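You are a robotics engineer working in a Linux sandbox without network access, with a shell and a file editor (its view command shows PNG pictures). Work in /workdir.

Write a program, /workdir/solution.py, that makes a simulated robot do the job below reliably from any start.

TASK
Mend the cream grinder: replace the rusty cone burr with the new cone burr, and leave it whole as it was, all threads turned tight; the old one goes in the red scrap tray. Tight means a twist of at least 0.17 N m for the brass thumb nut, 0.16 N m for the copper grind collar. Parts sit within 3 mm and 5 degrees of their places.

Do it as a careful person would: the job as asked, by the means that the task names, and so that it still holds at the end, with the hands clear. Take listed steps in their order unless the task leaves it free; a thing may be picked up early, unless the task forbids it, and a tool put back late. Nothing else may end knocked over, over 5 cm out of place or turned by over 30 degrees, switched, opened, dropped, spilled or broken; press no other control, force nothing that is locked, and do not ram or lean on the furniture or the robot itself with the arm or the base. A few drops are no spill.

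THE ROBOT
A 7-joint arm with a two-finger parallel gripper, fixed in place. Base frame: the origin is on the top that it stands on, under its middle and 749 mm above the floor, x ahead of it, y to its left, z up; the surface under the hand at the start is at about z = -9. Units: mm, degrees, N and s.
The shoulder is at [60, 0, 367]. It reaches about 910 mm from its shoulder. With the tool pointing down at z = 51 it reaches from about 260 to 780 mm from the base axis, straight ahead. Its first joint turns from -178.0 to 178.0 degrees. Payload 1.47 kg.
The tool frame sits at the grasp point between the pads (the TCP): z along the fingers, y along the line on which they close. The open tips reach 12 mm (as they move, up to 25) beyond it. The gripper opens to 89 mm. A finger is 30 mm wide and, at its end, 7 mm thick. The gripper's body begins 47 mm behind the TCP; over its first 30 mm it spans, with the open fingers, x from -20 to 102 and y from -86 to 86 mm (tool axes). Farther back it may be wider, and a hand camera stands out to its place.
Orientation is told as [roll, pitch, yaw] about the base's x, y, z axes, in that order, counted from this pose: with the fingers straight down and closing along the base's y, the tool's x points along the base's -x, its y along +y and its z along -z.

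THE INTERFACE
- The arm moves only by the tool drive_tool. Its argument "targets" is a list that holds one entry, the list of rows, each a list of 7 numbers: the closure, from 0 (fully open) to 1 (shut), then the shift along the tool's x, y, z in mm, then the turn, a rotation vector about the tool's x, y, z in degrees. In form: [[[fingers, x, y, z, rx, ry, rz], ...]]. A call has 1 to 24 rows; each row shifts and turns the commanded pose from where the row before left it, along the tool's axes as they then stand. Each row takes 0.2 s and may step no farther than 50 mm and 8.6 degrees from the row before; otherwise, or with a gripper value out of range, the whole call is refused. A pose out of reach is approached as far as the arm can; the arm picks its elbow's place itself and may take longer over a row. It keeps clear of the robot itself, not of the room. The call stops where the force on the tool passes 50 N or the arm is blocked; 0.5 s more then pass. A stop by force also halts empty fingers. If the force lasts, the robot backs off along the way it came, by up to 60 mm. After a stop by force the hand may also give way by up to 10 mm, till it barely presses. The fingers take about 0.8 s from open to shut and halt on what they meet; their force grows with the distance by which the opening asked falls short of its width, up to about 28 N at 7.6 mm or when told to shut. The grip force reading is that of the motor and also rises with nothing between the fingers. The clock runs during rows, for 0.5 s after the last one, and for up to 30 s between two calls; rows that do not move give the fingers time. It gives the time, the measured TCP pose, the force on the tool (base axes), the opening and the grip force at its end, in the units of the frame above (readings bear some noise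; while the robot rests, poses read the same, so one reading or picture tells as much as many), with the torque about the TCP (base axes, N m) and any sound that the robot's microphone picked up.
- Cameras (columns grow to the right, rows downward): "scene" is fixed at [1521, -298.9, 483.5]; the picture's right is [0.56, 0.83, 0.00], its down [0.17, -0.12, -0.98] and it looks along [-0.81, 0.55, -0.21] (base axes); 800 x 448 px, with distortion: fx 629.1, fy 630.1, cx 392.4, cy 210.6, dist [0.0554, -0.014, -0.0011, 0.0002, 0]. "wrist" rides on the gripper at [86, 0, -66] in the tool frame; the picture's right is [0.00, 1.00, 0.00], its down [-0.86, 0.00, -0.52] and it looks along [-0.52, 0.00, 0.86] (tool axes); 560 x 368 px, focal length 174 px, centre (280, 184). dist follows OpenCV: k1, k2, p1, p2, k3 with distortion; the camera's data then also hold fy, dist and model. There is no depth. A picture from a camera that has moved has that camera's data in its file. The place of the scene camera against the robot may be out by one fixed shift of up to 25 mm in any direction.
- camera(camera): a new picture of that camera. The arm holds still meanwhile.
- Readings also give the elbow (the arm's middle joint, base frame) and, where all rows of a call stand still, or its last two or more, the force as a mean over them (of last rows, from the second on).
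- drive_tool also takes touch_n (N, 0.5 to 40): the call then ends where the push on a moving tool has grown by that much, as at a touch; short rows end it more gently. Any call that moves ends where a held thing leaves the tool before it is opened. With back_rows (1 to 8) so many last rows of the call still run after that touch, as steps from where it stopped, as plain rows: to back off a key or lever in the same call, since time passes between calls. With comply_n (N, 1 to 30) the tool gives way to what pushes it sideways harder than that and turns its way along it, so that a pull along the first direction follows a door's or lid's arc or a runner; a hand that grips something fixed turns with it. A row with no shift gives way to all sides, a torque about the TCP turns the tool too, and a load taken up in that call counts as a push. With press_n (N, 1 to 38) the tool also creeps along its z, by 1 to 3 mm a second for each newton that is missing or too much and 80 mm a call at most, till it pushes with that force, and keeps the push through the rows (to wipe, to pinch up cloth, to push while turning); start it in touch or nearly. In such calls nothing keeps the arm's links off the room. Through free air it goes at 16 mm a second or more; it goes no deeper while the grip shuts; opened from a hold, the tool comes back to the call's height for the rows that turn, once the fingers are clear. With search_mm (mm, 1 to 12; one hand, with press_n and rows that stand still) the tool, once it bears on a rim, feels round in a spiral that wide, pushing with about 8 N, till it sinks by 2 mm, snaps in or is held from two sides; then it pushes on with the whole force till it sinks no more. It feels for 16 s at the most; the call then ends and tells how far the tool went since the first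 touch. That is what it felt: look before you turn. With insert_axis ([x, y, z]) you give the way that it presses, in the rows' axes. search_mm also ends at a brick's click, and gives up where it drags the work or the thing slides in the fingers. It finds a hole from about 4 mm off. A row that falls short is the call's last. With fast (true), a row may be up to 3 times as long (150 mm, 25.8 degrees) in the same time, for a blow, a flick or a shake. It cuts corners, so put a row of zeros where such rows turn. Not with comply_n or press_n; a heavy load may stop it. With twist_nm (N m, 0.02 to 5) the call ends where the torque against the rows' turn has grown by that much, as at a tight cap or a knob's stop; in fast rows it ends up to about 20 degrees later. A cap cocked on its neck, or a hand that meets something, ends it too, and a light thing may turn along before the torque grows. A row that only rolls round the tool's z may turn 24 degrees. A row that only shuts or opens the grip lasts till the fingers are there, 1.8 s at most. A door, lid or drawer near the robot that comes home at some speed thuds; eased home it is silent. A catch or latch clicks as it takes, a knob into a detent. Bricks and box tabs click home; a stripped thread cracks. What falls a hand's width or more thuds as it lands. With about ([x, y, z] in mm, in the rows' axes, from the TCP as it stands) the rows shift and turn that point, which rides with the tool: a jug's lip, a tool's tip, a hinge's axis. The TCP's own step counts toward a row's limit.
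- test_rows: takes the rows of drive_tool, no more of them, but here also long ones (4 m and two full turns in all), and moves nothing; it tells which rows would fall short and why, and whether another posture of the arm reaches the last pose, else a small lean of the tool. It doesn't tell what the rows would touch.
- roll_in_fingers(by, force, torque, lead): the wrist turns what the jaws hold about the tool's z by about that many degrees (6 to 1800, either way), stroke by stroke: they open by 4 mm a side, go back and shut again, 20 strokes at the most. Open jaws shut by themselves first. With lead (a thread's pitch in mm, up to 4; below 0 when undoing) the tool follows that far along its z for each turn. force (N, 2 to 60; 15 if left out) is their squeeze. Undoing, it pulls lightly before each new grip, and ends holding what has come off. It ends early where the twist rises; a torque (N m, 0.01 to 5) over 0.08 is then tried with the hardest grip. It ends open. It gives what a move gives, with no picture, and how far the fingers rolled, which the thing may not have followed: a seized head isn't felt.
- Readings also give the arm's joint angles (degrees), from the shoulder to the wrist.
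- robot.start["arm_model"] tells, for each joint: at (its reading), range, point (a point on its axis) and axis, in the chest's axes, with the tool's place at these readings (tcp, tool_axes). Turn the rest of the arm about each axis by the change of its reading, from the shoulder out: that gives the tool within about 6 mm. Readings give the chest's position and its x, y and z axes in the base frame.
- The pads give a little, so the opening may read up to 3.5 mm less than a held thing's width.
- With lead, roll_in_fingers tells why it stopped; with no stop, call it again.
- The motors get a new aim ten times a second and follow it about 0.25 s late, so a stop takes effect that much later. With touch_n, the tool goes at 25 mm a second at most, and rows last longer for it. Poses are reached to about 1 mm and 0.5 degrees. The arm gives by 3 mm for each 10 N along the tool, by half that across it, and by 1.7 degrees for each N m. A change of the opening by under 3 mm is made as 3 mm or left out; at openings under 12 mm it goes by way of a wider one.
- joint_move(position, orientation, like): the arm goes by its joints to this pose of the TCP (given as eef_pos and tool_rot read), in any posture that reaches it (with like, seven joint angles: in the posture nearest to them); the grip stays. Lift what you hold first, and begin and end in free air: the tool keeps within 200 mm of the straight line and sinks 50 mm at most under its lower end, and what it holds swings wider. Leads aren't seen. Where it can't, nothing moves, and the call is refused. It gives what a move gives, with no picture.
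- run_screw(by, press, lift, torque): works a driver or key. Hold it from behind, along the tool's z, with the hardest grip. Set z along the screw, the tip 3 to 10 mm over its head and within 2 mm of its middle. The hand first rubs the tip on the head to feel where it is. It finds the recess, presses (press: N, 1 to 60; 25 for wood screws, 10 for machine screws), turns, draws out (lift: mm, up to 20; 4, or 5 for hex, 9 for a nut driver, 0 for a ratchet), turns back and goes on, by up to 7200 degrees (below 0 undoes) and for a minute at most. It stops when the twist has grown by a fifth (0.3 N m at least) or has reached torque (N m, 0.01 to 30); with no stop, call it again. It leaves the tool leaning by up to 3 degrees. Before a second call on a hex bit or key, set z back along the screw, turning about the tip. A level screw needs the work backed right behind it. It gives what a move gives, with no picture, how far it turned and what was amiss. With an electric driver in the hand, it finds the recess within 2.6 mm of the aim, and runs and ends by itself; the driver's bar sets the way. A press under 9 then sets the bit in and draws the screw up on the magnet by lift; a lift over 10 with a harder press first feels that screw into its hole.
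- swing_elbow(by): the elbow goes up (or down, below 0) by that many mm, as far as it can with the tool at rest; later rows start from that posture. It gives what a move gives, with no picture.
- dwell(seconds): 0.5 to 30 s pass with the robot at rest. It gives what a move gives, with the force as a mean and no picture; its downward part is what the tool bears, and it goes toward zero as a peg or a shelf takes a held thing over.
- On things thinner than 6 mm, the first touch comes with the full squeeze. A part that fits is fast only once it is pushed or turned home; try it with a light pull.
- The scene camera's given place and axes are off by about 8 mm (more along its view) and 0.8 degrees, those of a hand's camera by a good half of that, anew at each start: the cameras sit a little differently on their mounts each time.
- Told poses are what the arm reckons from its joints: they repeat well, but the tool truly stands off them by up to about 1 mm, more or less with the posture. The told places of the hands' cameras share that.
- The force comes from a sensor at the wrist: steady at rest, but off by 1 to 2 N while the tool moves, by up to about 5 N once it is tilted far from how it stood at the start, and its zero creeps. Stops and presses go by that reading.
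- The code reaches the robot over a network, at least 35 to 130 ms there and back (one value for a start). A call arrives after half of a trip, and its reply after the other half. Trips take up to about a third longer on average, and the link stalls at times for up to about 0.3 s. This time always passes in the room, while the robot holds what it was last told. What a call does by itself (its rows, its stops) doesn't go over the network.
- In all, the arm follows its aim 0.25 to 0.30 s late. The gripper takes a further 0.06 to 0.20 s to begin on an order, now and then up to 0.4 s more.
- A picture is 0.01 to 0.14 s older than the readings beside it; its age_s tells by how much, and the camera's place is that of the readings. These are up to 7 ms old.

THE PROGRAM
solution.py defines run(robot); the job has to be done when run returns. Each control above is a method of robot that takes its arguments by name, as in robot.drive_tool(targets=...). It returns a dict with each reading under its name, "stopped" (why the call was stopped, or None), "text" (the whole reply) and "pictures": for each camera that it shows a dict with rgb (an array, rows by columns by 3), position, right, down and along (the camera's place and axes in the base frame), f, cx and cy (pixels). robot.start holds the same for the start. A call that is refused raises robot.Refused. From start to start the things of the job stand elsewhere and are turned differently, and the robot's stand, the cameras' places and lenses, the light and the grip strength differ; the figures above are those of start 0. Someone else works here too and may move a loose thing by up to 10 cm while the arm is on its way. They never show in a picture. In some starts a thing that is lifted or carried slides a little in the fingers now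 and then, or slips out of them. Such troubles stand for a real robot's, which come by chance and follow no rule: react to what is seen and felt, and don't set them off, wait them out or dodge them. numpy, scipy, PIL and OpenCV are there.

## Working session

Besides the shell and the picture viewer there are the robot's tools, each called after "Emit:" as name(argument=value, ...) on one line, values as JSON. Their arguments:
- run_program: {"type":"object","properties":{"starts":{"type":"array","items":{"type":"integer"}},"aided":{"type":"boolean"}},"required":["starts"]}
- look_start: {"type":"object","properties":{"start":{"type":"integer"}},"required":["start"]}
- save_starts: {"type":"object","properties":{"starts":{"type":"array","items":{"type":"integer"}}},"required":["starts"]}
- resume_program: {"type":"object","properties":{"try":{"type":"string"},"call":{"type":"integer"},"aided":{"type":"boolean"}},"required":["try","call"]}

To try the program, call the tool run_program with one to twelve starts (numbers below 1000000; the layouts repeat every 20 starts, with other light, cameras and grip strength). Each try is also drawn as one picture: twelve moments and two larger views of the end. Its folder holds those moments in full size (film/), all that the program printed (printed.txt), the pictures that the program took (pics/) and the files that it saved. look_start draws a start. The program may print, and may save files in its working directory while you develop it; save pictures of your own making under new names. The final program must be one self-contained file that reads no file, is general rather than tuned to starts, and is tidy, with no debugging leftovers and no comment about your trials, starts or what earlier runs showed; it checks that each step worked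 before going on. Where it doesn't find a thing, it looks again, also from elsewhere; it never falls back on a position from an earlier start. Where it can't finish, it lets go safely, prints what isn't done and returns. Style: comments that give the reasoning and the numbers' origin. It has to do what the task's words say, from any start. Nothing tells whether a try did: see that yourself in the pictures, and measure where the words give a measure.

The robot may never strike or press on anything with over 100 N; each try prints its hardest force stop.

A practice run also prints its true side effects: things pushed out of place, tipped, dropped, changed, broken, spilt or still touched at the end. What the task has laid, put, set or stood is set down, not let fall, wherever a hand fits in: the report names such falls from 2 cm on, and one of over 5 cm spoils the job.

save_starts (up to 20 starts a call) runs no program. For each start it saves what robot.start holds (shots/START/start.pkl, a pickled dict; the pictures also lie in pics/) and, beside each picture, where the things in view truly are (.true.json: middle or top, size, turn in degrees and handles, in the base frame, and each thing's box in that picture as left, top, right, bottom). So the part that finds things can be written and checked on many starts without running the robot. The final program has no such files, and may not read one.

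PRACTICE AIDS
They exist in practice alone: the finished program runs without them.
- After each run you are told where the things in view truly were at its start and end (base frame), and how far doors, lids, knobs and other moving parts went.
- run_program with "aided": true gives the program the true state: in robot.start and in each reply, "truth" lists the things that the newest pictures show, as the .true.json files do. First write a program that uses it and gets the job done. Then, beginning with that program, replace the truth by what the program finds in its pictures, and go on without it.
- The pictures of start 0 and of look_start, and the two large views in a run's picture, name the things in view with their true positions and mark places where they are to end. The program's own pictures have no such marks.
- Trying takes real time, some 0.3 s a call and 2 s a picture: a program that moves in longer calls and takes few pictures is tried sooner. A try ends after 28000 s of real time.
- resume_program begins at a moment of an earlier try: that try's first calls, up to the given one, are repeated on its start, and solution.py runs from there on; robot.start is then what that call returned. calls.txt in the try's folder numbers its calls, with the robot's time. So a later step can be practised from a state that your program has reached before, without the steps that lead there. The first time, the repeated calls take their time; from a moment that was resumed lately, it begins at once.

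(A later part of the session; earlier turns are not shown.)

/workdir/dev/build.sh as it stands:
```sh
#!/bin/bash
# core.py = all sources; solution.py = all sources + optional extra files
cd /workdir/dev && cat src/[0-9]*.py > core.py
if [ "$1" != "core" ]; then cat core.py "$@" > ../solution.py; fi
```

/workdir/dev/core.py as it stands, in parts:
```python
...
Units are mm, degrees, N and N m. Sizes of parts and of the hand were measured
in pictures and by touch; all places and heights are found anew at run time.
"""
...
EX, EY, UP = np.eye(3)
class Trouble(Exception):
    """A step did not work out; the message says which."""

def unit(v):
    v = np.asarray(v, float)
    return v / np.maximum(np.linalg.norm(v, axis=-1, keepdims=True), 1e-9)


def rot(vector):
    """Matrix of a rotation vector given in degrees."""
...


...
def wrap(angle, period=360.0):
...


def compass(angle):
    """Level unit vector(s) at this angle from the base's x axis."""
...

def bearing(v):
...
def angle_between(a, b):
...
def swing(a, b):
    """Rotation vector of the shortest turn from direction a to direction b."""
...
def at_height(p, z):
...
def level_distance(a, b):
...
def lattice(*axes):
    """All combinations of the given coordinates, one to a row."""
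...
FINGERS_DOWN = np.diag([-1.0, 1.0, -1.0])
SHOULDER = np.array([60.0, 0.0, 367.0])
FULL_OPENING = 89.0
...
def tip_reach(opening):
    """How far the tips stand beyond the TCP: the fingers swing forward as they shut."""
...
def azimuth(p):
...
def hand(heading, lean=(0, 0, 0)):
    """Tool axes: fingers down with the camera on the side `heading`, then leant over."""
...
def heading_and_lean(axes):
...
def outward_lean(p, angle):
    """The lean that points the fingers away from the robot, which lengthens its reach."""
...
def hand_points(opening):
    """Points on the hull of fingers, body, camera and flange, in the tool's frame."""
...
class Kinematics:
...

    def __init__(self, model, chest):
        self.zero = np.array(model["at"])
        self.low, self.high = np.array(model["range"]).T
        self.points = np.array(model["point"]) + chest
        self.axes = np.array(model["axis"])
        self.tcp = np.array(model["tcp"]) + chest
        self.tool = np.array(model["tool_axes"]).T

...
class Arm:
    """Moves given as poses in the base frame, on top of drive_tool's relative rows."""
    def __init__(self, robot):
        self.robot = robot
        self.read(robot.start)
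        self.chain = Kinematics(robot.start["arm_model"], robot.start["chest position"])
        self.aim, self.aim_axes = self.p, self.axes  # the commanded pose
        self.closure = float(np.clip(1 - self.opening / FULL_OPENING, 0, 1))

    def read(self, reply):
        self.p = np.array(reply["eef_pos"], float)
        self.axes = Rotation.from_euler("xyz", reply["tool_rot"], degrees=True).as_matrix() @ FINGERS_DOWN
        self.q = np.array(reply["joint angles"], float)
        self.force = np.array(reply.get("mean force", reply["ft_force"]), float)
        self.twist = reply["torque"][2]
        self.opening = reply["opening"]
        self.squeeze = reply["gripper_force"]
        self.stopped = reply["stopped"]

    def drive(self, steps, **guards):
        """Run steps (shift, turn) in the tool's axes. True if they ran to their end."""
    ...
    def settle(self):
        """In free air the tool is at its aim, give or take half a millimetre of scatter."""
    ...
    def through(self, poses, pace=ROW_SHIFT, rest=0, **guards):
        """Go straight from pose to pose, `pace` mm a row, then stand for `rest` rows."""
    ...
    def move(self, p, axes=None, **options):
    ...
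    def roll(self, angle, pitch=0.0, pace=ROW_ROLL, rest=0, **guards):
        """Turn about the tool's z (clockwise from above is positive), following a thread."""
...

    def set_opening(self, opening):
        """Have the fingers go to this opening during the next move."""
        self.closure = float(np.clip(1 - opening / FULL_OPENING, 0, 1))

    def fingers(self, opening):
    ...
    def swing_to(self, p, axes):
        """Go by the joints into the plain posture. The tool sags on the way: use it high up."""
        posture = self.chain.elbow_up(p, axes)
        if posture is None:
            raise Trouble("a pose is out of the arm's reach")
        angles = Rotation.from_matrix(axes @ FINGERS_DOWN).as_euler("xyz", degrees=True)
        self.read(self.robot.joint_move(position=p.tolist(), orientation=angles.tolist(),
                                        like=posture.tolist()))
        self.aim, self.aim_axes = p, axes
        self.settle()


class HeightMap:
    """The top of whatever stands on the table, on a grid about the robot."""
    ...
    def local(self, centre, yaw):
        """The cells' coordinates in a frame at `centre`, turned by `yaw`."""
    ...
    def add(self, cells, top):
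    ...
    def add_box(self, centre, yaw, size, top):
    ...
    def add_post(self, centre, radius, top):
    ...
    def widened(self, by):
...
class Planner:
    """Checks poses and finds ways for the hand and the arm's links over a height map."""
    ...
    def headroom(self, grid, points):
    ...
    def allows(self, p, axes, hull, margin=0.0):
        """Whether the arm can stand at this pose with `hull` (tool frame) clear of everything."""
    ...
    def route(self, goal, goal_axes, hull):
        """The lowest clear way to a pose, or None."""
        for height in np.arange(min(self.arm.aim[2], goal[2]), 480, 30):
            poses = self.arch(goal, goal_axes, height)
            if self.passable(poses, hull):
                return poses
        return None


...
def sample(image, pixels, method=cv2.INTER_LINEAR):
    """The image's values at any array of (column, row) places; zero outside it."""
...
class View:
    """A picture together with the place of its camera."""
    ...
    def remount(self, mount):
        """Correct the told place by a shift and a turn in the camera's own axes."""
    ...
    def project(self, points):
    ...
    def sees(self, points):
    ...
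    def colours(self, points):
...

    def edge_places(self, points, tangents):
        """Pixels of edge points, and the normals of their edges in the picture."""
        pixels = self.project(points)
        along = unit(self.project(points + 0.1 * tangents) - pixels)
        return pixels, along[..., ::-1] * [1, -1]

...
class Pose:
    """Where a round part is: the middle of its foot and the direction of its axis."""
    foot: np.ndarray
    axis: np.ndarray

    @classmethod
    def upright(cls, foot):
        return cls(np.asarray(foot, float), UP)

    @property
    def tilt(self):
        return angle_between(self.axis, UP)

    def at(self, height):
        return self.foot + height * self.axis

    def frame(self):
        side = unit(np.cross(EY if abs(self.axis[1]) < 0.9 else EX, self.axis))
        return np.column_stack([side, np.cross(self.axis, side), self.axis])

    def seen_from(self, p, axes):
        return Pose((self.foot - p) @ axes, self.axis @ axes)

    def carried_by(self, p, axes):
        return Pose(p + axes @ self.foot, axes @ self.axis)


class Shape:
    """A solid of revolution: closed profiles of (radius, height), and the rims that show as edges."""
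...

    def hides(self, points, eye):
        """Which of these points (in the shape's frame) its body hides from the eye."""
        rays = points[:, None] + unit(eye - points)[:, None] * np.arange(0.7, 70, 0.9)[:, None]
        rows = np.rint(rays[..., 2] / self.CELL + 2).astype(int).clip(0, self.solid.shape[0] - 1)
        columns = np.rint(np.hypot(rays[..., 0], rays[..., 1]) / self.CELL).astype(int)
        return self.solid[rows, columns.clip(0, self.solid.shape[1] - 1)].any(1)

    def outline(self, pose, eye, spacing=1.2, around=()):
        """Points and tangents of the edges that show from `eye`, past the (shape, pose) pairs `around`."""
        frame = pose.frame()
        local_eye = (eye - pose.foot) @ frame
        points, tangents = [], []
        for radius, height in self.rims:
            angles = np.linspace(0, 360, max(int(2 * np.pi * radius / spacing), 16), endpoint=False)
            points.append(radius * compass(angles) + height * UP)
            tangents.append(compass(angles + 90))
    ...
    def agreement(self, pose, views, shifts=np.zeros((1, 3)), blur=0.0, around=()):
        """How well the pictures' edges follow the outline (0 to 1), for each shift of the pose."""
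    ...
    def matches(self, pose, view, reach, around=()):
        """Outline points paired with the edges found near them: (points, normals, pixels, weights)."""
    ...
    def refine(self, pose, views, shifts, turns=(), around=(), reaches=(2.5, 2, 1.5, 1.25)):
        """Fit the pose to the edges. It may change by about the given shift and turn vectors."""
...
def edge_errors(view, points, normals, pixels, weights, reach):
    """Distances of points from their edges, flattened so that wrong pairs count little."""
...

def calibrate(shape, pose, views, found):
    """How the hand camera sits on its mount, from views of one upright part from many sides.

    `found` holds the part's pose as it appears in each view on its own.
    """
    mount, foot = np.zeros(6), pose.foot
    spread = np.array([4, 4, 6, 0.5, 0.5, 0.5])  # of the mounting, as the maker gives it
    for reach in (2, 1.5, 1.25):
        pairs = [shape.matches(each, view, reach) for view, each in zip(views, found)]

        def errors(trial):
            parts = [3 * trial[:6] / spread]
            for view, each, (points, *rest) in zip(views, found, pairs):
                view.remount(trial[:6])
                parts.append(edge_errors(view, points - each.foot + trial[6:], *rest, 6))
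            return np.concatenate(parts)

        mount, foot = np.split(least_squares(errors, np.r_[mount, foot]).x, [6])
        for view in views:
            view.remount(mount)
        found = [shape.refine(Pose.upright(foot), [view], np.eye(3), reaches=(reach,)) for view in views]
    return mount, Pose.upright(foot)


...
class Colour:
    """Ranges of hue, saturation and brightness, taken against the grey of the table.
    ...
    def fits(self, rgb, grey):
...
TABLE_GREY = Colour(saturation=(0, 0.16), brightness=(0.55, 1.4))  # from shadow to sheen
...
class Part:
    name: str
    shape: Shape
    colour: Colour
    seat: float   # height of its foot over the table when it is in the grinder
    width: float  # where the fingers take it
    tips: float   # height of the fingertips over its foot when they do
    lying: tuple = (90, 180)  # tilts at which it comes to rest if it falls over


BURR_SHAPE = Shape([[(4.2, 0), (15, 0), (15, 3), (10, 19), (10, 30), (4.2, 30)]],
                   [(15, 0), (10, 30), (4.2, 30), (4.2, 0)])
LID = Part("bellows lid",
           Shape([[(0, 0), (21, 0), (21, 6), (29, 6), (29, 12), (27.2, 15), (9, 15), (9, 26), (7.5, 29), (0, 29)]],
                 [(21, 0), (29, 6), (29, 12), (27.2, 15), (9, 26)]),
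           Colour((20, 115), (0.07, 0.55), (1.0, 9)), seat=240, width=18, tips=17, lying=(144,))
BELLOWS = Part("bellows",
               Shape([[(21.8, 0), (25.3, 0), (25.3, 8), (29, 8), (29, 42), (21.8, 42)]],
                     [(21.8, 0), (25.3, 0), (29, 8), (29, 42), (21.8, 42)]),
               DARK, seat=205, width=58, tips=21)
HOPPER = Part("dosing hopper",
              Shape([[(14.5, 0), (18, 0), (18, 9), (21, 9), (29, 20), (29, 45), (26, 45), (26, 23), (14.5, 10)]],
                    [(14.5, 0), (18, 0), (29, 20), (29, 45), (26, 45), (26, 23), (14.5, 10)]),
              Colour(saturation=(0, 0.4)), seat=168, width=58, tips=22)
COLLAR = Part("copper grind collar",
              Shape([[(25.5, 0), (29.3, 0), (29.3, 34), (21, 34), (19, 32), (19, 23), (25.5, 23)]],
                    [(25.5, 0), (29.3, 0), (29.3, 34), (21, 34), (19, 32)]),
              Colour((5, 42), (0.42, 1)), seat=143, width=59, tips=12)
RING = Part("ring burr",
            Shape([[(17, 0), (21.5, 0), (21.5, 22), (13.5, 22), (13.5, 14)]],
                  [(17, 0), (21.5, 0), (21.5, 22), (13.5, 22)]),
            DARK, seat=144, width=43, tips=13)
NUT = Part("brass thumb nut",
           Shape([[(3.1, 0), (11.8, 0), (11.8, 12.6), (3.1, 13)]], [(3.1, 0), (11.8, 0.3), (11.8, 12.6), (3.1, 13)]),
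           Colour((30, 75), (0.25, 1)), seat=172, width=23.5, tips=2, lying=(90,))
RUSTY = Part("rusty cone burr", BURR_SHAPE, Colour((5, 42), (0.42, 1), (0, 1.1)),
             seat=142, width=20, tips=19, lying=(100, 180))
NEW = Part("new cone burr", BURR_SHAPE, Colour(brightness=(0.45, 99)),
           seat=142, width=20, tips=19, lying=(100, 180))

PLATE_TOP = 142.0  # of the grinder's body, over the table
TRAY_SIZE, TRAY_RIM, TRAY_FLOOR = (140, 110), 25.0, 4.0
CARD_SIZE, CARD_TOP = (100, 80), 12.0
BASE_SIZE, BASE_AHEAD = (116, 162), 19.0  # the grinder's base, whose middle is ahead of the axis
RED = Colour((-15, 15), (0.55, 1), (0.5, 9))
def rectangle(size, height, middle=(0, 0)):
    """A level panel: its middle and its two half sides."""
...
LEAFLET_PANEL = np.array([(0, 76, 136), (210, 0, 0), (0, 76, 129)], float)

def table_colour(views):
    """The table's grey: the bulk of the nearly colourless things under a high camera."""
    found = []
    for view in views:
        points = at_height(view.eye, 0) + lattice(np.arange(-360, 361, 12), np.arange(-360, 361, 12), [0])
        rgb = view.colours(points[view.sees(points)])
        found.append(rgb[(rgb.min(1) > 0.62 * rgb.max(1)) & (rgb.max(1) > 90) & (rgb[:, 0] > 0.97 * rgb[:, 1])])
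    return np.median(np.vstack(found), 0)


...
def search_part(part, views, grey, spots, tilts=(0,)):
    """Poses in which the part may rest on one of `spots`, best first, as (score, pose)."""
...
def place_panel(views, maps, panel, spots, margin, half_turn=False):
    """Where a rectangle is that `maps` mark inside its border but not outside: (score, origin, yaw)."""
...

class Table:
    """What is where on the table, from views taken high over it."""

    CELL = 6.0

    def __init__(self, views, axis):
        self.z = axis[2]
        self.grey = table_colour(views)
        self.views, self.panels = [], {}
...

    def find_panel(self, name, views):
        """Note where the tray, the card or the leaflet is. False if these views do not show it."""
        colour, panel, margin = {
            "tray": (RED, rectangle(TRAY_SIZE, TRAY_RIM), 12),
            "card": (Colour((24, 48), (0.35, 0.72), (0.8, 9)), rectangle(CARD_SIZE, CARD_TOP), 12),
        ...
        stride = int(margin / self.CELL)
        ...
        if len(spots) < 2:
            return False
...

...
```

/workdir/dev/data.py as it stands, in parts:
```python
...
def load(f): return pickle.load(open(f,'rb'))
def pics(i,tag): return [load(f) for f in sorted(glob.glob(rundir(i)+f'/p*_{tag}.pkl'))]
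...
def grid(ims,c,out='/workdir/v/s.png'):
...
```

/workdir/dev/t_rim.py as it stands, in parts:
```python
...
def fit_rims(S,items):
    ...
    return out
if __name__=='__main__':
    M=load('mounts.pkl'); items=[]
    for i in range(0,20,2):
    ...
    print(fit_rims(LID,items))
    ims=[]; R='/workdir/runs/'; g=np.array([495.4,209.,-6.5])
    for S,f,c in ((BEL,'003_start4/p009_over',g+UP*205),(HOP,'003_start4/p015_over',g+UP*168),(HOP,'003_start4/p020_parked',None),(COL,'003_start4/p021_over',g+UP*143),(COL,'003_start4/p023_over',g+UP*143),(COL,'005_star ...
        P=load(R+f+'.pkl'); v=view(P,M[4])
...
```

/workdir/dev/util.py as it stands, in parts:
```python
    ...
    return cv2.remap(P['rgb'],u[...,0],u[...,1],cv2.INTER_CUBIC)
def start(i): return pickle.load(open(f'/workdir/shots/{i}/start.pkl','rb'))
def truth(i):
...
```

```bash
cd /workdir/dev && python3 - <<'EOF'
f='src/20_vision.py'; s=open(f).read()
i=s.index('def calibrate')
s=s[:i]+'''def calibrate(shape, pose, height_error, views):
    """How the hand camera sits on its mount, from views of one upright part from all sides.

    Each view on its own puts the part a little elsewhere; the right mount makes them agree.
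    """
    found = []
    for view in views:
        across = np.arange(-26, 26.1, 1.3)
        towards = [view.axes[:, 0], view.axes[:, 1], unit(pose.foot - view.eye)]
        shifts = lattice(across, across, np.arange(-20, 21, 4)) @ towards
        shift = shifts[shape.agreement(pose, [view], shifts, blur=1.0).argmax()]
        found.append(Pose.upright(pose.foot + shift))
    guess = np.r_[np.zeros(6), pose.foot]
    spread = np.array([4, 4, 6, 0.5, 0.5, 0.5, 99, 99, height_error])  # mount as the robot's notes give it
    best = guess
    for reaches in ((2.5, 1.5), (1.5,), (1.25,)):
        found = [shape.refine(each, [view], 2 * np.eye(3), reaches=reaches) for view, each in zip(views, found)]
        pairs = [shape.matches(each, view, 1.25) for view, each in zip(views, found)]

        def errors(trial):
            parts = [3 * (trial - guess) / spread]
            for view, each, (points, *rest) in zip(views, found, pairs):
                view.remount(trial[:6])
                parts.append(edge_errors(view, points - each.foot + trial[6:], *rest, 6))
            return np.concatenate(parts)

        best = least_squares(errors, best).x
        for view in views:
            view.remount(best[:6])
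        found = [Pose.upright(best[6:])] * len(views)
    return best[:6], found[0]


'''
open(f,'w').write(s)
EOF
./build.sh core; cat > t_cal.py <<'EOF'
from core import *; from data import *; import time
from t_rim import fit_rims
import core
S=Shape([[(0,0),(21,0),(21,7),(29,7),(29,13),(27,15),(9,15),(9,27.5),(7.5,29),(0,29)]],[(29,7),(29,13),(27,15),(9,27.5)])
M={};items=[]
for i in range(20):
    Ps=pics(i,'high')+pics(i,'cal'); T=Ps[-1]['truth']; L=T['bellows lid']; foot=np.r_[L['centre'][:2],np.mean([L['foot_top_z'][0],L['foot_top_z'][1]-29,L['centre'][2]-14.5])]
    vs=[view(P) for P in Ps]; sub=[vs[k] for k in (0,1,2,7,8)]
    m0,p0=calibrate(S,Pose.upright(foot+[8,-8,4]),6,vs[:3])
    m2,p2=calibrate(S,Pose.upright(foot),.05,sub)
    m,p=calibrate(S,Pose.upright(foot),.05,vs); M[i]=m; items+=[(v,p,()) for v in vs[3:]]
    print(i,m,p0.foot-p.foot,p2.foot-p.foot,m2-m,round(foot[2]-T['cream grinder']['foot_top_z'][0],1))
pickle.dump(M,open('mounts.pkl','wb')); print(fit_rims(S,items))
EOF
cat > t_scan.py <<'EOF'
from core import *; from data import *
def scan(vs,axis,hs,rmax=32):
    rs=np.arange(2,rmax,.1); a=np.arange(0,360,4.); out=np.zeros((len(hs),len(rs)))
    for v in vs:
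        for j,h in enumerate(hs):
            X=axis+h*UP+rs[:,None,None]*compass(a); px,n=v.edge_places(X,compass(a+90)); d=sample(v.directions*v.open[...,None],px)
            out[j]+=(d[...,0]*(n[...,0]**2-n[...,1]**2)+d[...,1]*2*n[...,0]*n[...,1]).mean(1)/len(vs)
    pk=(out==ndimage.maximum_filter(out,(9,9)))&(out>0.33)
    return sorted([(round(float(out[j,k]),2),round(float(rs[k]),1),round(float(hs[j]),1)) for j,k in np.argwhere(pk)],reverse=True)[:14]
if __name__=='__main__':
    M=load('mounts.pkl'); R='/workdir/runs/'
    vs=[view(load(R+f+'.pkl'),M[4]) for f in ('005_start4/p016_bare','005_start4/p018_bare')]
    S=Shape([[(10.5,0),(15.5,0),(15.5,.5),(10.5,.5)]],[(11,0.5),(15.5,0.5)]); p=Pose.upright([495.4,209,136]); sh=lattice(*[np.arange(-4,4,.4)]*3); p.foot=p.foot+sh[S.agreement(p,vs,sh,.7).argmax()]
    p=S.refine(p,vs,3*np.eye(3)); print(p); print(scan(vs,at_height(p.foot,-6.3),np.arange(138,186,.25)))
EOF
timeout 400 python3 t_cal.py; python3 t_scan.py
```

```text
0 [ 5.19 -3.39 -0.06 -0.04 -0.22 -0.48] [0.07 0.07 4.47] [-0.07 -0.09 -0.  ] [-0.12  0.12  0.07  0.02  0.01  0.08] 240.2
1 [ 1.23  2.45  2.14 -0.41 -0.36  0.12] [-0.05 -0.09  2.63] [-0.11 -0.08 -0.01] [-0.14  0.08  0.13  0.01  0.03 -0.  ] 240.2
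2 [-6.65 -0.26 -3.94 -0.3  -0.1  -0.39] [-0.18 -0.01  1.13] [-0.1  -0.11 -0.01] [ 0.03 -0.14  0.24 -0.03  0.01 -0.01] 240.2
3 [-1.17 -1.19  0.6  -0.03  0.17 -0.05] [0.02 0.08 3.67] [-0.04 -0.04 -0.01] [-0.99  0.06  1.97  0.03  0.31 -0.43] 240.8
4 [ 0.11  4.11  7.33  0.08 -0.41 -0.56] [ 0.27 -0.28  4.04] [-0.01 -0.3  -0.01] [ 0.11  0.31  0.1   0.07 -0.11  0.45] 239.8
5 [ 0.01  1.79  9.01 -0.09  0.57 -0.28] [-0.06  0.1   5.65] [-0.11 -0.05 -0.01] [-0.03 -0.09  0.04 -0.02 -0.01  0.01] 240.2
6 [ 4.82 -2.24  4.75  0.07 -0.36  0.1 ] [-0.08  0.02  5.9 ] [-0.15 -0.03 -0.01] [-0.19 -0.12  0.1  -0.03  0.06 -0.09] 240.8
7 [ 1.67 -2.9   5.77  0.01  0.15  0.34] [0.38 0.28 7.26] [ 0.03  0.23 -0.  ] [ 0.05 -0.24 -0.31 -0.07  0.06 -0.36] 240.2
8 [-1.89 -0.2   4.29 -0.    0.25  0.42] [-0.11  0.08  5.4 ] [-0.18  0.08 -0.01] [-1.07 -0.18  2.02 -0.01  0.34 -0.37] 240.2
9 [-0.6   2.44 -3.71  0.35 -0.39 -0.17] [ 0.12 -0.08  1.6 ] [-0.07  0.01 -0.01] [ 0.34  0.29  2.43  0.13 -0.1   0.16] 240.2
10 [ 0.37 -2.29  4.79 -0.21 -0.01 -0.33] [-0.21 -0.04  6.34] [-0.38 -0.18 -0.02] [-0.11 -0.04  0.62 -0.    0.01  0.14] 240.2
11 [ 1.72 -3.57 -5.29  0.02 -0.26 -0.1 ] [ 0.19 -0.32  3.35] [-0.1  -0.32 -0.01] [-0.14  0.45  0.26  0.08 -0.04  0.39] 239.8
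12 [-1.5   1.51 -6.3  -0.3  -0.48  0.02] [0.09 0.09 0.08] [-0.11 -0.02 -0.01] [ 0.06  0.29  0.24  0.05  0.03 -0.2 ] 240.2
13 [-1.05 -3.26  7.27  0.27 -0.05  0.59] [0.01 0.17 7.44] [-0.11 -0.01 -0.01] [ 0.08 -0.08 -0.   -0.03  0.04 -0.32] 239.8
14 [ 0.84  5.88  2.28 -0.27 -0.01 -0.05] [-0.04  0.2   1.87] [-0.19  0.12 -0.01] [-0.22 -0.22  0.15 -0.05  0.08 -0.15] 239.8
15 [-0.78 -5.73 -2.08  0.83  0.09  0.27] [-0.2  -0.44  6.45] [-0.23 -0.08 -0.01] [ 0.16  0.16  0.    0.04 -0.08  0.36] 239.8
16 [ 3.79  1.92  4.72 -0.02 -0.   -0.1 ] [-0.18 -0.16  3.97] [-0.1  -0.13 -0.01] [-0.92  0.1   2.25  0.08  0.27 -0.3 ] 239.8
17 [ 0.95 -5.46  2.08 -0.43 -0.12 -0.07] [-0.05 -0.29  5.51] [-0.11 -0.12 -0.02] [ 0.09 -0.12  0.33 -0.03 -0.09  0.45] 239.8
18 [ 1.91  1.27 -0.6   0.06  0.65  0.26] [ 0.02 -0.2   2.27] [-0.01 -0.05 -0.02] [ 0.08 -0.12  0.35 -0.04 -0.06  0.25] 240.2
19 [-3.19 -1.93  5.6   0.    0.28 -0.05] [-0.44 -0.06  6.26] [-0.26 -0.1  -0.01] [-0.14  0.15  0.48  0.02  0.05  0.01] 239.8
['(29.0,7.0)->(28.98,6.58) w0.85', '(29.0,13.0)->(29.03,12.92) w0.85', '(27.0,15.0)->(27.13,15.90) w0.58', '(9.0,27.5)->(9.04,26.93) w0.63']
Pose(foot=array([496.63, 209.32, 140.95]), axis=array([0., 0., 1.]))
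[(0.65, 16.6, 146.2), (0.62, 15.6, 151.5), (0.6, 11.8, 144.2), (0.56, 23.4, 160.2), (0.55, 24.4, 153.2), (0.53, 10.8, 154.0), (0.5, 23.6, 155.5), (0.42, 19.8, 159.8), (0.41, 25.4, 142.5), (0.41, 23.8, 149.5), (0.39, 20.2, 154.0), (0.37, 26.5, 145.8), (0.37, 21.7, 157.0), (0.37, 13.5, 139.8)]
```

```bash
cd /workdir/dev && python3 - <<'EOF'
f='src/10_arm.py'; s=open(f).read()
s=s.replace('''    def set_opening(self, opening):''','''    @property
    def wound(self):
        """How far the hand is rolled clockwise from the middle of the last joint's range."""
        return wrap(azimuth(self.aim) - heading_and_lean(self.aim_axes)[0] - self.q[6]) + self.q[6]

    def set_opening(self, opening):''')
s=s.replace('''        for height in np.arange(min(self.arm.aim[2], goal[2]), 480, 30):
''','''        lowest = min(self.arm.aim[2], goal[2])
        if level_distance(self.arm.aim, goal) > 100:
            # Low things may have been moved since they were seen, so long ways pass over them all.
            lowest = max(lowest, self.heights.top.min() + 52 - (hull @ goal_axes.T)[:, 2].min())
        for height in np.arange(lowest, 480, 30):
''')
open(f,'w').write(s)

f='src/30_things.py'; s=open(f).read()
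a=s.index('LID = Part('); b=s.index('BELLOWS = Part(')
s=s[:a]+'''LID = Part("bellows lid",
           Shape([[(0, 0), (21, 0), (21, 6.6), (29, 6.6), (29, 13), (27.1, 16), (9, 16), (9, 27), (7.5, 29), (0, 29)]],
                 [(21, 0), (29, 6.6), (29, 13), (27.1, 16), (9, 27)]),
           Colour((20, 115), (0.07, 0.55), (0.8, 9)), seat=240, width=18, tips=18, lying=(144,))
'''+s[b:]
s=s.replace('''    lying: tuple = (90, 180)  # tilts at which it comes to rest if it falls over
''','''    lying: tuple = (90, 180)  # tilts at which it comes to rest if it falls over
    give: float = 4.0   # how much less than its width the opening may read in a full grip
    pitch: float = 0.0  # of its thread, if it has one
''')
s=s.replace("seat=205, width=58, tips=21)","seat=205, width=58, tips=21, give=30)").replace("seat=143, width=59, tips=12)","seat=143, width=59, tips=12, pitch=2)").replace("tips=2, lying=(90,))","tips=2, lying=(90,), pitch=1)")
s=s.replace('''PLATE_TOP = 142.0''','''# What stays on the grinder's top plate: the threaded neck, and the shaft on its hub.
NECK = Shape([[(16.8, 0), (25, 0), (25, 12), (24, 13), (22.3, 13), (22.3, 2), (16.8, 2)],
              [(0, 0), (4, 0), (4, 29), (3, 30), (3, 40), (0, 40)]],
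             [(12, 0), (16.8, 2), (24.4, 12), (3, 39.6)])
PLATE_TOP = 142.0''')
a=s.index('class Table:')
s=s[:a]+'''class Bench:
    """What is where: the table, the things on it, the grinder and its parts."""

    CELL = 6.0

    def __init__(self, views, axis):
        self.z = axis[2]  # of the table's top
        self.grey = table_colour(views)
        self.axis = axis  # where the grinder's axis meets the table
        self.yaw = self.grinder_yaw(views)
        self.fitted = [RUSTY, NUT, RING, COLLAR, HOPPER, BELLOWS, LID]
        self.loose = {}   # part: pose, for those that lie about
        self.panels = {}  # name: (origin, yaw), for tray, card and leaflet
        ticks = np.arange(-700, 701, self.CELL)
        self.cells = (axis + lattice(ticks, ticks, [0])).reshape(len(ticks), len(ticks), 3)
        self.views = []
        self.take_in(views)

    def grinder_yaw(self, views):
        not_table = [1 - TABLE_GREY.fits(view.rgb, self.grey) for view in views]
        return place_panel(views, not_table, rectangle(BASE_SIZE, 8, (0, -BASE_AHEAD)), self.axis[None], 10)[2]

    def find_panel(self, name, views):
        """Note where the tray, the card or the leaflet is. False if these views do not show it."""
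        colour, panel, margin, least = PANELS[name]
        maps = [ndimage.grey_closing(colour.fits(view.rgb, self.grey), 7) for view in views]  # fills in print
        stride = int(margin / self.CELL)
        spots = self.cells[::stride, ::stride].reshape(-1, 3)
        spots = spots[sum(sample(marks, view.project(spots)) for view, marks in zip(views, maps)) > 0.5]
        if len(spots) < 2:
            return False
        score, origin, yaw = place_panel(views, maps, panel, spots, margin, name != "leaflet")
        if score > least:
            self.panels[name] = origin, yaw
        return score > least

    def take_in(self, views):
        """Map the bare table, and look for the panels that are still missing."""
        self.views += views
        bare = sum(view.sees(self.cells) * TABLE_GREY.fits(view.colours(self.cells), self.grey)
                   for view in self.views)
        patches = ndimage.label(ndimage.binary_opening(bare > 0))[0]
        self.bare = patches == np.bincount(patches[patches > 0]).argmax()
        outline = cv2.convexHull(np.argwhere(self.bare)[:, ::-1].astype(np.int32))
        self.table_top = cv2.fillConvexPoly(np.zeros(self.bare.shape, np.uint8), outline, 1) > 0
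        for name in PANELS:
            if name not in self.panels:
                self.find_panel(name, self.views)

    def lookup(self, grid, x, y):
        first = self.cells[0, 0]
        return sample(grid.astype(np.float32), np.stack([y - first[1], x - first[0]], -1) / self.CELL)

    def seat(self, part):
        return Pose.upright(self.axis + part.seat * UP)

    def stack(self):
        """The neck and the parts that are now on it, as one shape standing on the top plate."""
        pieces = [(NECK, 0)] + [(part.shape, part.seat - PLATE_TOP) for part in self.fitted]
        shape = Shape([profile + [0, rise] for piece, rise in pieces for profile in piece.profiles],
                      np.vstack([piece.rims + [0, rise] for piece, rise in pieces]))
        return shape, Pose.upright(self.axis + PLATE_TOP * UP)

    def stack_top(self):
        return self.z + max([PLATE_TOP + NECK.height] + [part.seat + part.shape.height for part in self.fitted])

    def heights(self, without=None):
        heights, z = HeightMap(self.z), self.z
        heights.add_box((0, 40), 0, (280, 340), 105)  # the robot's own plate,
        heights.add_post(SHOULDER, 70, 430)           # its column
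        heights.add_post((-100, 170), 45, 2000)       # and its mast
        heights.add_box(self.axis - BASE_AHEAD * compass(self.yaw + 90), self.yaw, BASE_SIZE, z + 14)
        heights.add_box(self.axis - 30 * compass(self.yaw + 90), self.yaw, (36, 90), z + 125)  # the spout
        heights.add_box(self.axis, self.yaw, (98, 98), z + PLATE_TOP)
        heights.add_post(self.axis, NECK.radius, z + PLATE_TOP + 12)
        heights.add_post(self.axis, 3, z + PLATE_TOP + NECK.height)
        for part in self.fitted:
            heights.add_post(self.axis, part.width / 2 if part is not LID else 29, z + part.seat + part.shape.height)
        if "tray" in self.panels:
            u, v = heights.local(*self.panels["tray"])
            outside = np.maximum(abs(u) - TRAY_SIZE[0] / 2, abs(v) - TRAY_SIZE[1] / 2)
            heights.add(outside < 3, z + np.where(outside > -10, TRAY_RIM, TRAY_FLOOR))
        if "card" in self.panels:
            heights.add_box(*self.panels["card"], CARD_SIZE, z + CARD_TOP)
            heights.add_post(self.panels["card"][0], 5, z + 2 * CARD_TOP)  # its peg
        if "leaflet" in self.panels:
            u, v = heights.local(*self.panels["leaflet"])
            heights.add((abs(u) < 212) & (abs(v - 97) < 99), z + np.minimum(267, 10 + 1.7 * v))
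        # What else covers the table is cloth; past the table's edge there may be a counter.
        known = ndimage.binary_dilation(heights.top > z + 1, iterations=4)
        covered = (self.lookup(self.bare, heights.x, heights.y) < 0.5) & ~known
        covered = cv2.morphologyEx(covered.astype(np.uint8), cv2.MORPH_OPEN, np.ones((15, 15), np.uint8)) > 0
        heights.add(ndimage.binary_dilation(covered, iterations=3), z + 70)
        heights.add(self.lookup(ndimage.binary_dilation(self.table_top, iterations=8), heights.x, heights.y) < 0.5,
                    z + 200)
        for part, pose in self.loose.items():
            if part is not without:
                points, middle = part.shape.surface(pose), pose.at(part.shape.height / 2)
                heights.add_post(middle, level_distance(points, middle).max(), points[:, 2].max())
        return heights

    def free_spots(self, room, without=None):
        """Places of bare table with `room` all round, easy to reach, nearest to the grinder first."""
        heights = self.heights(without)
        free = self.bare & (heights.lookup(heights.top, self.cells) < self.z + 1)
        spots = self.cells[::3, ::3][ndimage.distance_transform_edt(free)[::3, ::3] * self.CELL > room]
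        spots = spots[abs(level_distance(spots, SHOULDER) - 470) < 150]
        return spots[np.argsort(level_distance(spots, self.axis))]


'''
s=s.replace('''

def table_colour''','''
# Colour, panel, first step of the search, and the least score that counts as found.
PANELS = {"tray": (RED, rectangle(TRAY_SIZE, TRAY_RIM), 12, 0.55),
          "card": (Colour((24, 48), (0.35, 0.72), (0.8, 9)), rectangle(CARD_SIZE, CARD_TOP), 12, 0.55),
          "leaflet": (Colour(saturation=(0, 0.33), brightness=(1.25, 9)), LEAFLET_PANEL, 24, 0.4)}


def table_colour''',1)
open(f,'w').write(s)
f='src/00_head.py'; s=open(f).read()
s=s.replace('''def unit(v):''','''class OutOfReach(Trouble):
    """There is no clear way for the arm to do something."""


def unit(v):''')
open(f,'w').write(s)
EOF
cat > src/40_look.py <<'EOF'
# ---------------------------------------------------------------- looking and getting about

class Lookout:
    """Carries the hand camera about and keeps the picture of the bench up to date."""

    OVERHEAD = 395.0  # a height for the TCP that clears everything on the table

    def __init__(self, robot):
        self.robot, self.arm = robot, Arm(robot)
        self.mount = np.zeros(6)
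        self.bench = None
        self.held, self.in_hand = None, None  # the part in the fingers and its pose in the tool's frame

    def look(self):
        return View(self.robot.camera(camera="wrist")["pictures"]["wrist"], self.mount, self.arm)

    def hull(self, opening):
        points = hand_points(opening)
        return points if self.held is None else np.vstack([points, self.held.shape.surface(self.in_hand)])

    def planner(self, without=None):
        return Planner(self.arm, self.bench.heights(without))

    def check_hold(self):
        """If the fingers have lost their part, note where, and say so."""
        part = self.held
        if part and ("left the tool" in (self.arm.stopped or "") or self.arm.opening < part.width - part.give - 3):
            self.bench.loose[part] = self.in_hand.carried_by(self.arm.p, self.arm.axes)
            self.held = None
            raise Trouble(f"the {part.name} slipped out of the fingers")

    def travel(self, poses, opening=None, margin=8.0):
        """Go to the first of these poses that has a clear way. Its number, or None if there is none."""
        planner = self.planner()
        hull = self.hull(max(opening or 0, self.arm.opening))
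        for number, (p, axes) in enumerate(poses):
            way = planner.allows(p, axes, hull, margin) and planner.route(p, axes, hull)
            if way:
                if opening is not None:
                    self.arm.set_opening(opening)
                arrived = self.arm.through(way, rest=1)
                self.check_hold()
                if not arrived:
                    raise Trouble("the arm was stopped on its way")
                self.arm.settle()
                return number
        return None

    def look_at(self, point, distance, side):
        """A view of a point from about `distance` beyond the TCP, with the camera on that side of it."""
        choices = [(further + 1.5 * abs(lean) + 0.7 * abs(aside), further, aside, lean)
                   for further in (0, 30, 60, 100, 150) for aside in (0, -20, 20, -45, 45)
                   for lean in (0, 12, 24, 36, -12, -24) if abs(side + aside) <= 140]
        poses = []
        for _, further, aside, lean in sorted(choices):
            axes = hand(azimuth(point) + side + aside, outward_lean(point, lean))
            poses.append((point - axes @ [15, 0, distance + further], axes))
        went = self.travel(poses, None if self.held else FULL_OPENING, margin=15)
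        return None if went is None else self.look()

    def look_round(self, point, distance):
        """Views of a point from three sides."""
        sides = np.array([-115, 0, 115]) * (1 if self.arm.wound > 0 else -1)
        return [view for view in (self.look_at(point, distance, side) for side in sides) if view]

    def spot_lid(self, views):
        """The likeliest place of the grinder's lid in uncalibrated views, as (score, pose)."""
        grey = table_colour(views)
        spots = lattice(np.arange(-700, 820, 4), np.arange(-760, 760, 4), [LID.seat - 5])
        spots = spots[abs(level_distance(spots, SHOULDER) - 480) < 260]
        found = [(0.0, None)]
        for view in views:
            tan = view.sees(spots + 16 * UP) & (LID.colour.fits(view.colours(spots + 16 * UP), grey) > 0)
            found += search_part(LID, [view], grey, spots[tan])[:1]
        return max(found, key=lambda result: result[0])

    def turn_overhead(self, point):
        """Three views from high over a point, which between them show the whole table."""
        side = -120 if self.arm.q[6] > 0 else 120
        self.arm.swing_to(at_height(point, self.OVERHEAD), hand(azimuth(point) + side))
        views = [self.look()]
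        for _ in range(2):
            self.arm.roll(side, rest=1)
            views.append(self.look())
        return views

    def find_grinder(self):
        """Get above the grinder. The rough pose of its lid, and the views from there."""
        score, lid = self.spot_lid([View(self.robot.start["pictures"]["wrist"], arm=self.arm)])
        vantages = [SHOULDER + 420 * compass(toward) for toward in (azimuth(self.arm.p), 20, -50, 90)]
        for _ in range(8):
            if score < 0.45 and not vantages:
                break
            above = lid.foot if score >= 0.45 else vantages.pop(0)
            views = self.turn_overhead(above)
            score, lid = self.spot_lid(views)
            if score > 0.55 and level_distance(lid.foot, above) < 50:
                return calibrate(LID.shape, lid, 6.0, views)[1], views
        raise Trouble("the grinder is nowhere to be seen")

    def survey(self):
        """Find the grinder, calibrate the hand camera on its lid, and map the table."""
        arm = self.arm
        lid, views = self.find_grinder()
        # The camera tells heights only roughly, so the shut fingers feel for the lid's knob.
        knob = lid.at(LID.shape.height + tip_reach(0))
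        arm.set_opening(0)
        arm.through([(at_height(knob, self.OVERHEAD), arm.aim_axes), (knob + 22 * UP, arm.aim_axes)], rest=5)
        if arm.move(knob - 25 * UP, pace=2, touch_n=2.5):
            raise Trouble("the grinder's lid is not where it was seen")
        lid = Pose.upright(at_height(lid.foot, arm.p[2] - tip_reach(0) - LID.shape.height))
        arm.move(arm.aim + 25 * UP)
        arm.set_opening(FULL_OPENING)
        way_round = -np.sign(arm.wound)
        for side, offset in ((120, (0, 0, 60)), (40, (30, 35, 65)), (-40, (70, -20, 65)), (-120, (0, 0, 60))):
            axes = hand(azimuth(lid.foot) + side * way_round)
            arm.move(lid.foot - axes @ offset, axes, rest=4)
            views.append(self.look())
        self.mount, lid = calibrate(LID.shape, lid, 0.05, views)
        self.bench = Bench(views, lid.foot - LID.seat * UP)
        for toward in (0, 180, 90, -90):
            if len(self.bench.panels) < len(PANELS):
                self.bench.take_in(self.turn_overhead(self.within_reach(lid.foot + 220 * compass(self.bench.yaw + toward))))
        if "tray" not in self.bench.panels:
            raise Trouble("the scrap tray is nowhere to be seen")

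    @staticmethod
    def within_reach(point):
        return SHOULDER + np.clip(level_distance(point, SHOULDER), 280, 580) * compass(azimuth(point))

    def fit_upright(self, shape, pose, view, radius):
        """The best upright pose within `radius` of the given one, and its score."""
        steps = np.arange(-radius, radius + 0.1, 1.0)
        shifts = lattice(steps, steps, [0])
        pose = Pose.upright(pose.foot + shifts[shape.agreement(pose, [view], shifts, blur=0.7).argmax()])
        pose = shape.refine(pose, [view], [2 * EX, 2 * EY, 0.2 * UP], reaches=(1.5, 1.25))
        return pose, shape.agreement(pose, [view])[0]

    def sight_grinder(self, view):
        """Measure the grinder's axis afresh. False if the grinder is not as it should be."""
        pose, score = self.fit_upright(*self.bench.stack(), view, 5)
        if score > 0.25:
            self.bench.axis = at_height(pose.foot, self.bench.z)
        return score > 0.25

    def resting_places(self, part, views, near, radius):
        """Scored poses of the part, on whatever it may rest on about a point."""
        heights = self.bench.heights(without=part)
        steps = np.arange(-radius, radius + 0.1, 3.0)
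        spots = at_height(near, 0) + lattice(steps, steps, [0])
        spots[:, 2] = heights.lookup(heights.widened(4), spots)
        lowest = heights.lookup(ndimage.minimum_filter(heights.top, 7), spots)
        # A part that leans has its lower end below the step that it leans on.
        leaning = np.column_stack([spots[:, :2], lowest])[abs(spots[:, 2] - lowest - 16) < 12]

        def promising(places):
            middles = places + part.shape.height / 2 * UP
            busy = [sample(view.busyness(part.shape.radius, near), view.project(middles)) + ~view.sees(middles)
                    for view in views]
            return places[(np.min(busy, 0) > 0.07) & (np.min(busy, 0) < 1)]

        grey = self.bench.grey
        found = search_part(part, views, grey, promising(np.vstack([spots, leaning])), (0, *part.lying))
        found += [(0.88 * score, pose) for score, pose in search_part(part, views, grey, promising(leaning), (30, 60))]
        return sorted(found, key=lambda result: -result[0])

    def examine(self, part, near):
        """Look closely from three sides. The part's pose, or None if it is not there."""
        views = self.look_round(near, 55 + part.shape.radius)
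        found = self.resting_places(part, views, near, 24) if len(views) > 1 else []
        return found[0][1] if found and found[0][0] > 0.3 else None

    def find(self, part, near):
        """Search for a part, first about where it last was and then further afield."""
        bench, tried = self.bench, []
        bench.loose.pop(part, None)
        places = [near] + [near + 230 * compass(toward) for toward in range(0, 360, 60)]
        for place in places:
            if bench.lookup(bench.table_top, *place[:2]) < 0.5:
                continue
            views = self.look_round(at_height(place, bench.z), 185)
            for score, pose in self.resting_places(part, views, place, 150)[:6] if views else []:
                middle = pose.at(part.shape.height / 2)
                if score > 0.22 and all(np.linalg.norm(middle - other) > 20 for other in tried):
                    tried.append(middle)
                    bench.loose[part] = pose
                    pose = self.examine(part, middle)
                    if pose:
                        bench.loose[part] = pose
                        return
                    del bench.loose[part]
        raise Trouble(f"the {part.name} is nowhere to be seen")


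EOF
python3 - <<'EOF'
f='/workdir/dev/src/20_vision.py'; s=open(f).read()
s=s.replace('''    def edge_places(self''','''    def busyness(self, radius, near):
        """For each pixel, how full of edges a patch of that radius (mm, at the point `near`) is."""
        size = 0.6 * radius * self.picture["f"] / np.linalg.norm(near - self.eye)
        return cv2.GaussianBlur(np.linalg.norm(self.directions, axis=-1), (0, 0), size)

    def edge_places(self''')
open(f,'w').write(s)
EOF
cat > src/50_handle.py <<'EOF'
# ---------------------------------------------------------------- picking up and setting down

SIDES = (0, 30, -30, 60, -60, 90, -90, 120, -120)  # headings to try, counted from straight outward


class Handler(Lookout):
    """Takes parts from above, sets them down, and stands up those that lie."""

    def lower(self, goal, careful, force=3.0):
        """Go straight down to `goal`, the last `careful` mm slowly. False if something is met first.

        Friction leaves the arm a little beside its aim, and by much the same amount all the
        way down, so the miss at the end of the first stretch is made good in the second.
        """
        arm = self.arm
        if arm.aim[2] > goal[2] + careful + 1:
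            if not arm.move(goal + careful * UP, pace=5, touch_n=force + 1):
                return False
        return arm.move(goal + at_height(arm.aim - arm.p, 0), pace=1.6, touch_n=force)

    def shut_on(self, part, pose, width=None):
        """Grip a part that stands at `pose`, and make sure that it is what the fingers met."""
        arm, width = self.arm, width or part.width
        in_hand = pose.seen_from(arm.p, arm.axes)
        arm.fingers(0)
        if not width - part.give <= arm.opening <= width + 4:
            self.let_go(min(width + 25, FULL_OPENING))
            raise Trouble(f"the fingers missed the {part.name}")
        # The pads centre the part between them and line it up with their faces.
        self.held, self.in_hand = part, Pose(in_hand.foot * [1, 0, 1], unit(in_hand.axis * [1, 0, 1]))

    def let_go(self, opening, rise=45.0):
        self.held = None
        self.arm.fingers(opening)
        self.arm.move(self.arm.aim + rise * UP, pace=20, rest=1)
        self.arm.settle()

    def lift_clear(self):
        """Draw the held part straight up until it is clear of what stood under and in it."""
        arm, bench, part = self.arm, self.bench, self.held
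        bench.loose.pop(part, None)
        if part in bench.fitted:
            bench.fitted.remove(part)
        planner = self.planner()
        pose = self.in_hand.carried_by(arm.p, arm.axes)
        depth = -planner.headroom(planner.roomy, np.vstack([part.shape.surface(pose), pose.foot]))
        arm.move(arm.aim + (np.clip(depth, 0, 45) + 25) * UP, pace=10)
        self.check_hold()
        arm.settle()

    def grip_point(self, part, pose):
        """Where the TCP is when the fingers hold an upright part from above."""
        return pose.foot + (part.tips + tip_reach(part.width - part.give / 2)) * UP

    def hover(self, part, pose, top, headings):
        """Go above a part with the fingers ready for it. False if it cannot be taken from above."""
        opening = min(part.width + 24, FULL_OPENING)
        grip = self.grip_point(part, pose)
        if part not in self.bench.fitted:
            planner = self.planner(without=part)
            hull = hand_points(opening) - [0, 0, 1]  # a millimetre's doubt about the part's height
            headings = [heading for heading in headings if planner.allows(grip, hand(heading), hull)]
        above = at_height(grip, top + tip_reach(opening) + 12)
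        return self.travel([(above, hand(heading)) for heading in headings], opening, margin=4) is not None

    def tab_bearing(self, view, pose):
        """The direction of the ring burr's red tabs, or None if neither shows."""
        angles = np.arange(0, 360, 0.5)
        outward = compass(angles) @ rot(swing(UP, pose.axis)).T
        points = pose.at(TAB_TOP) + np.array([23, 24, 25])[:, None, None] * outward
        red = (RED.fits(view.colours(points), self.bench.grey) * view.sees(points)).mean(0)
        red *= outward @ unit(at_height(view.eye - pose.foot, 0)) > -0.2  # the ring hides its far side
        # A tab spans about 14 degrees; anything red that is wider is in the background.
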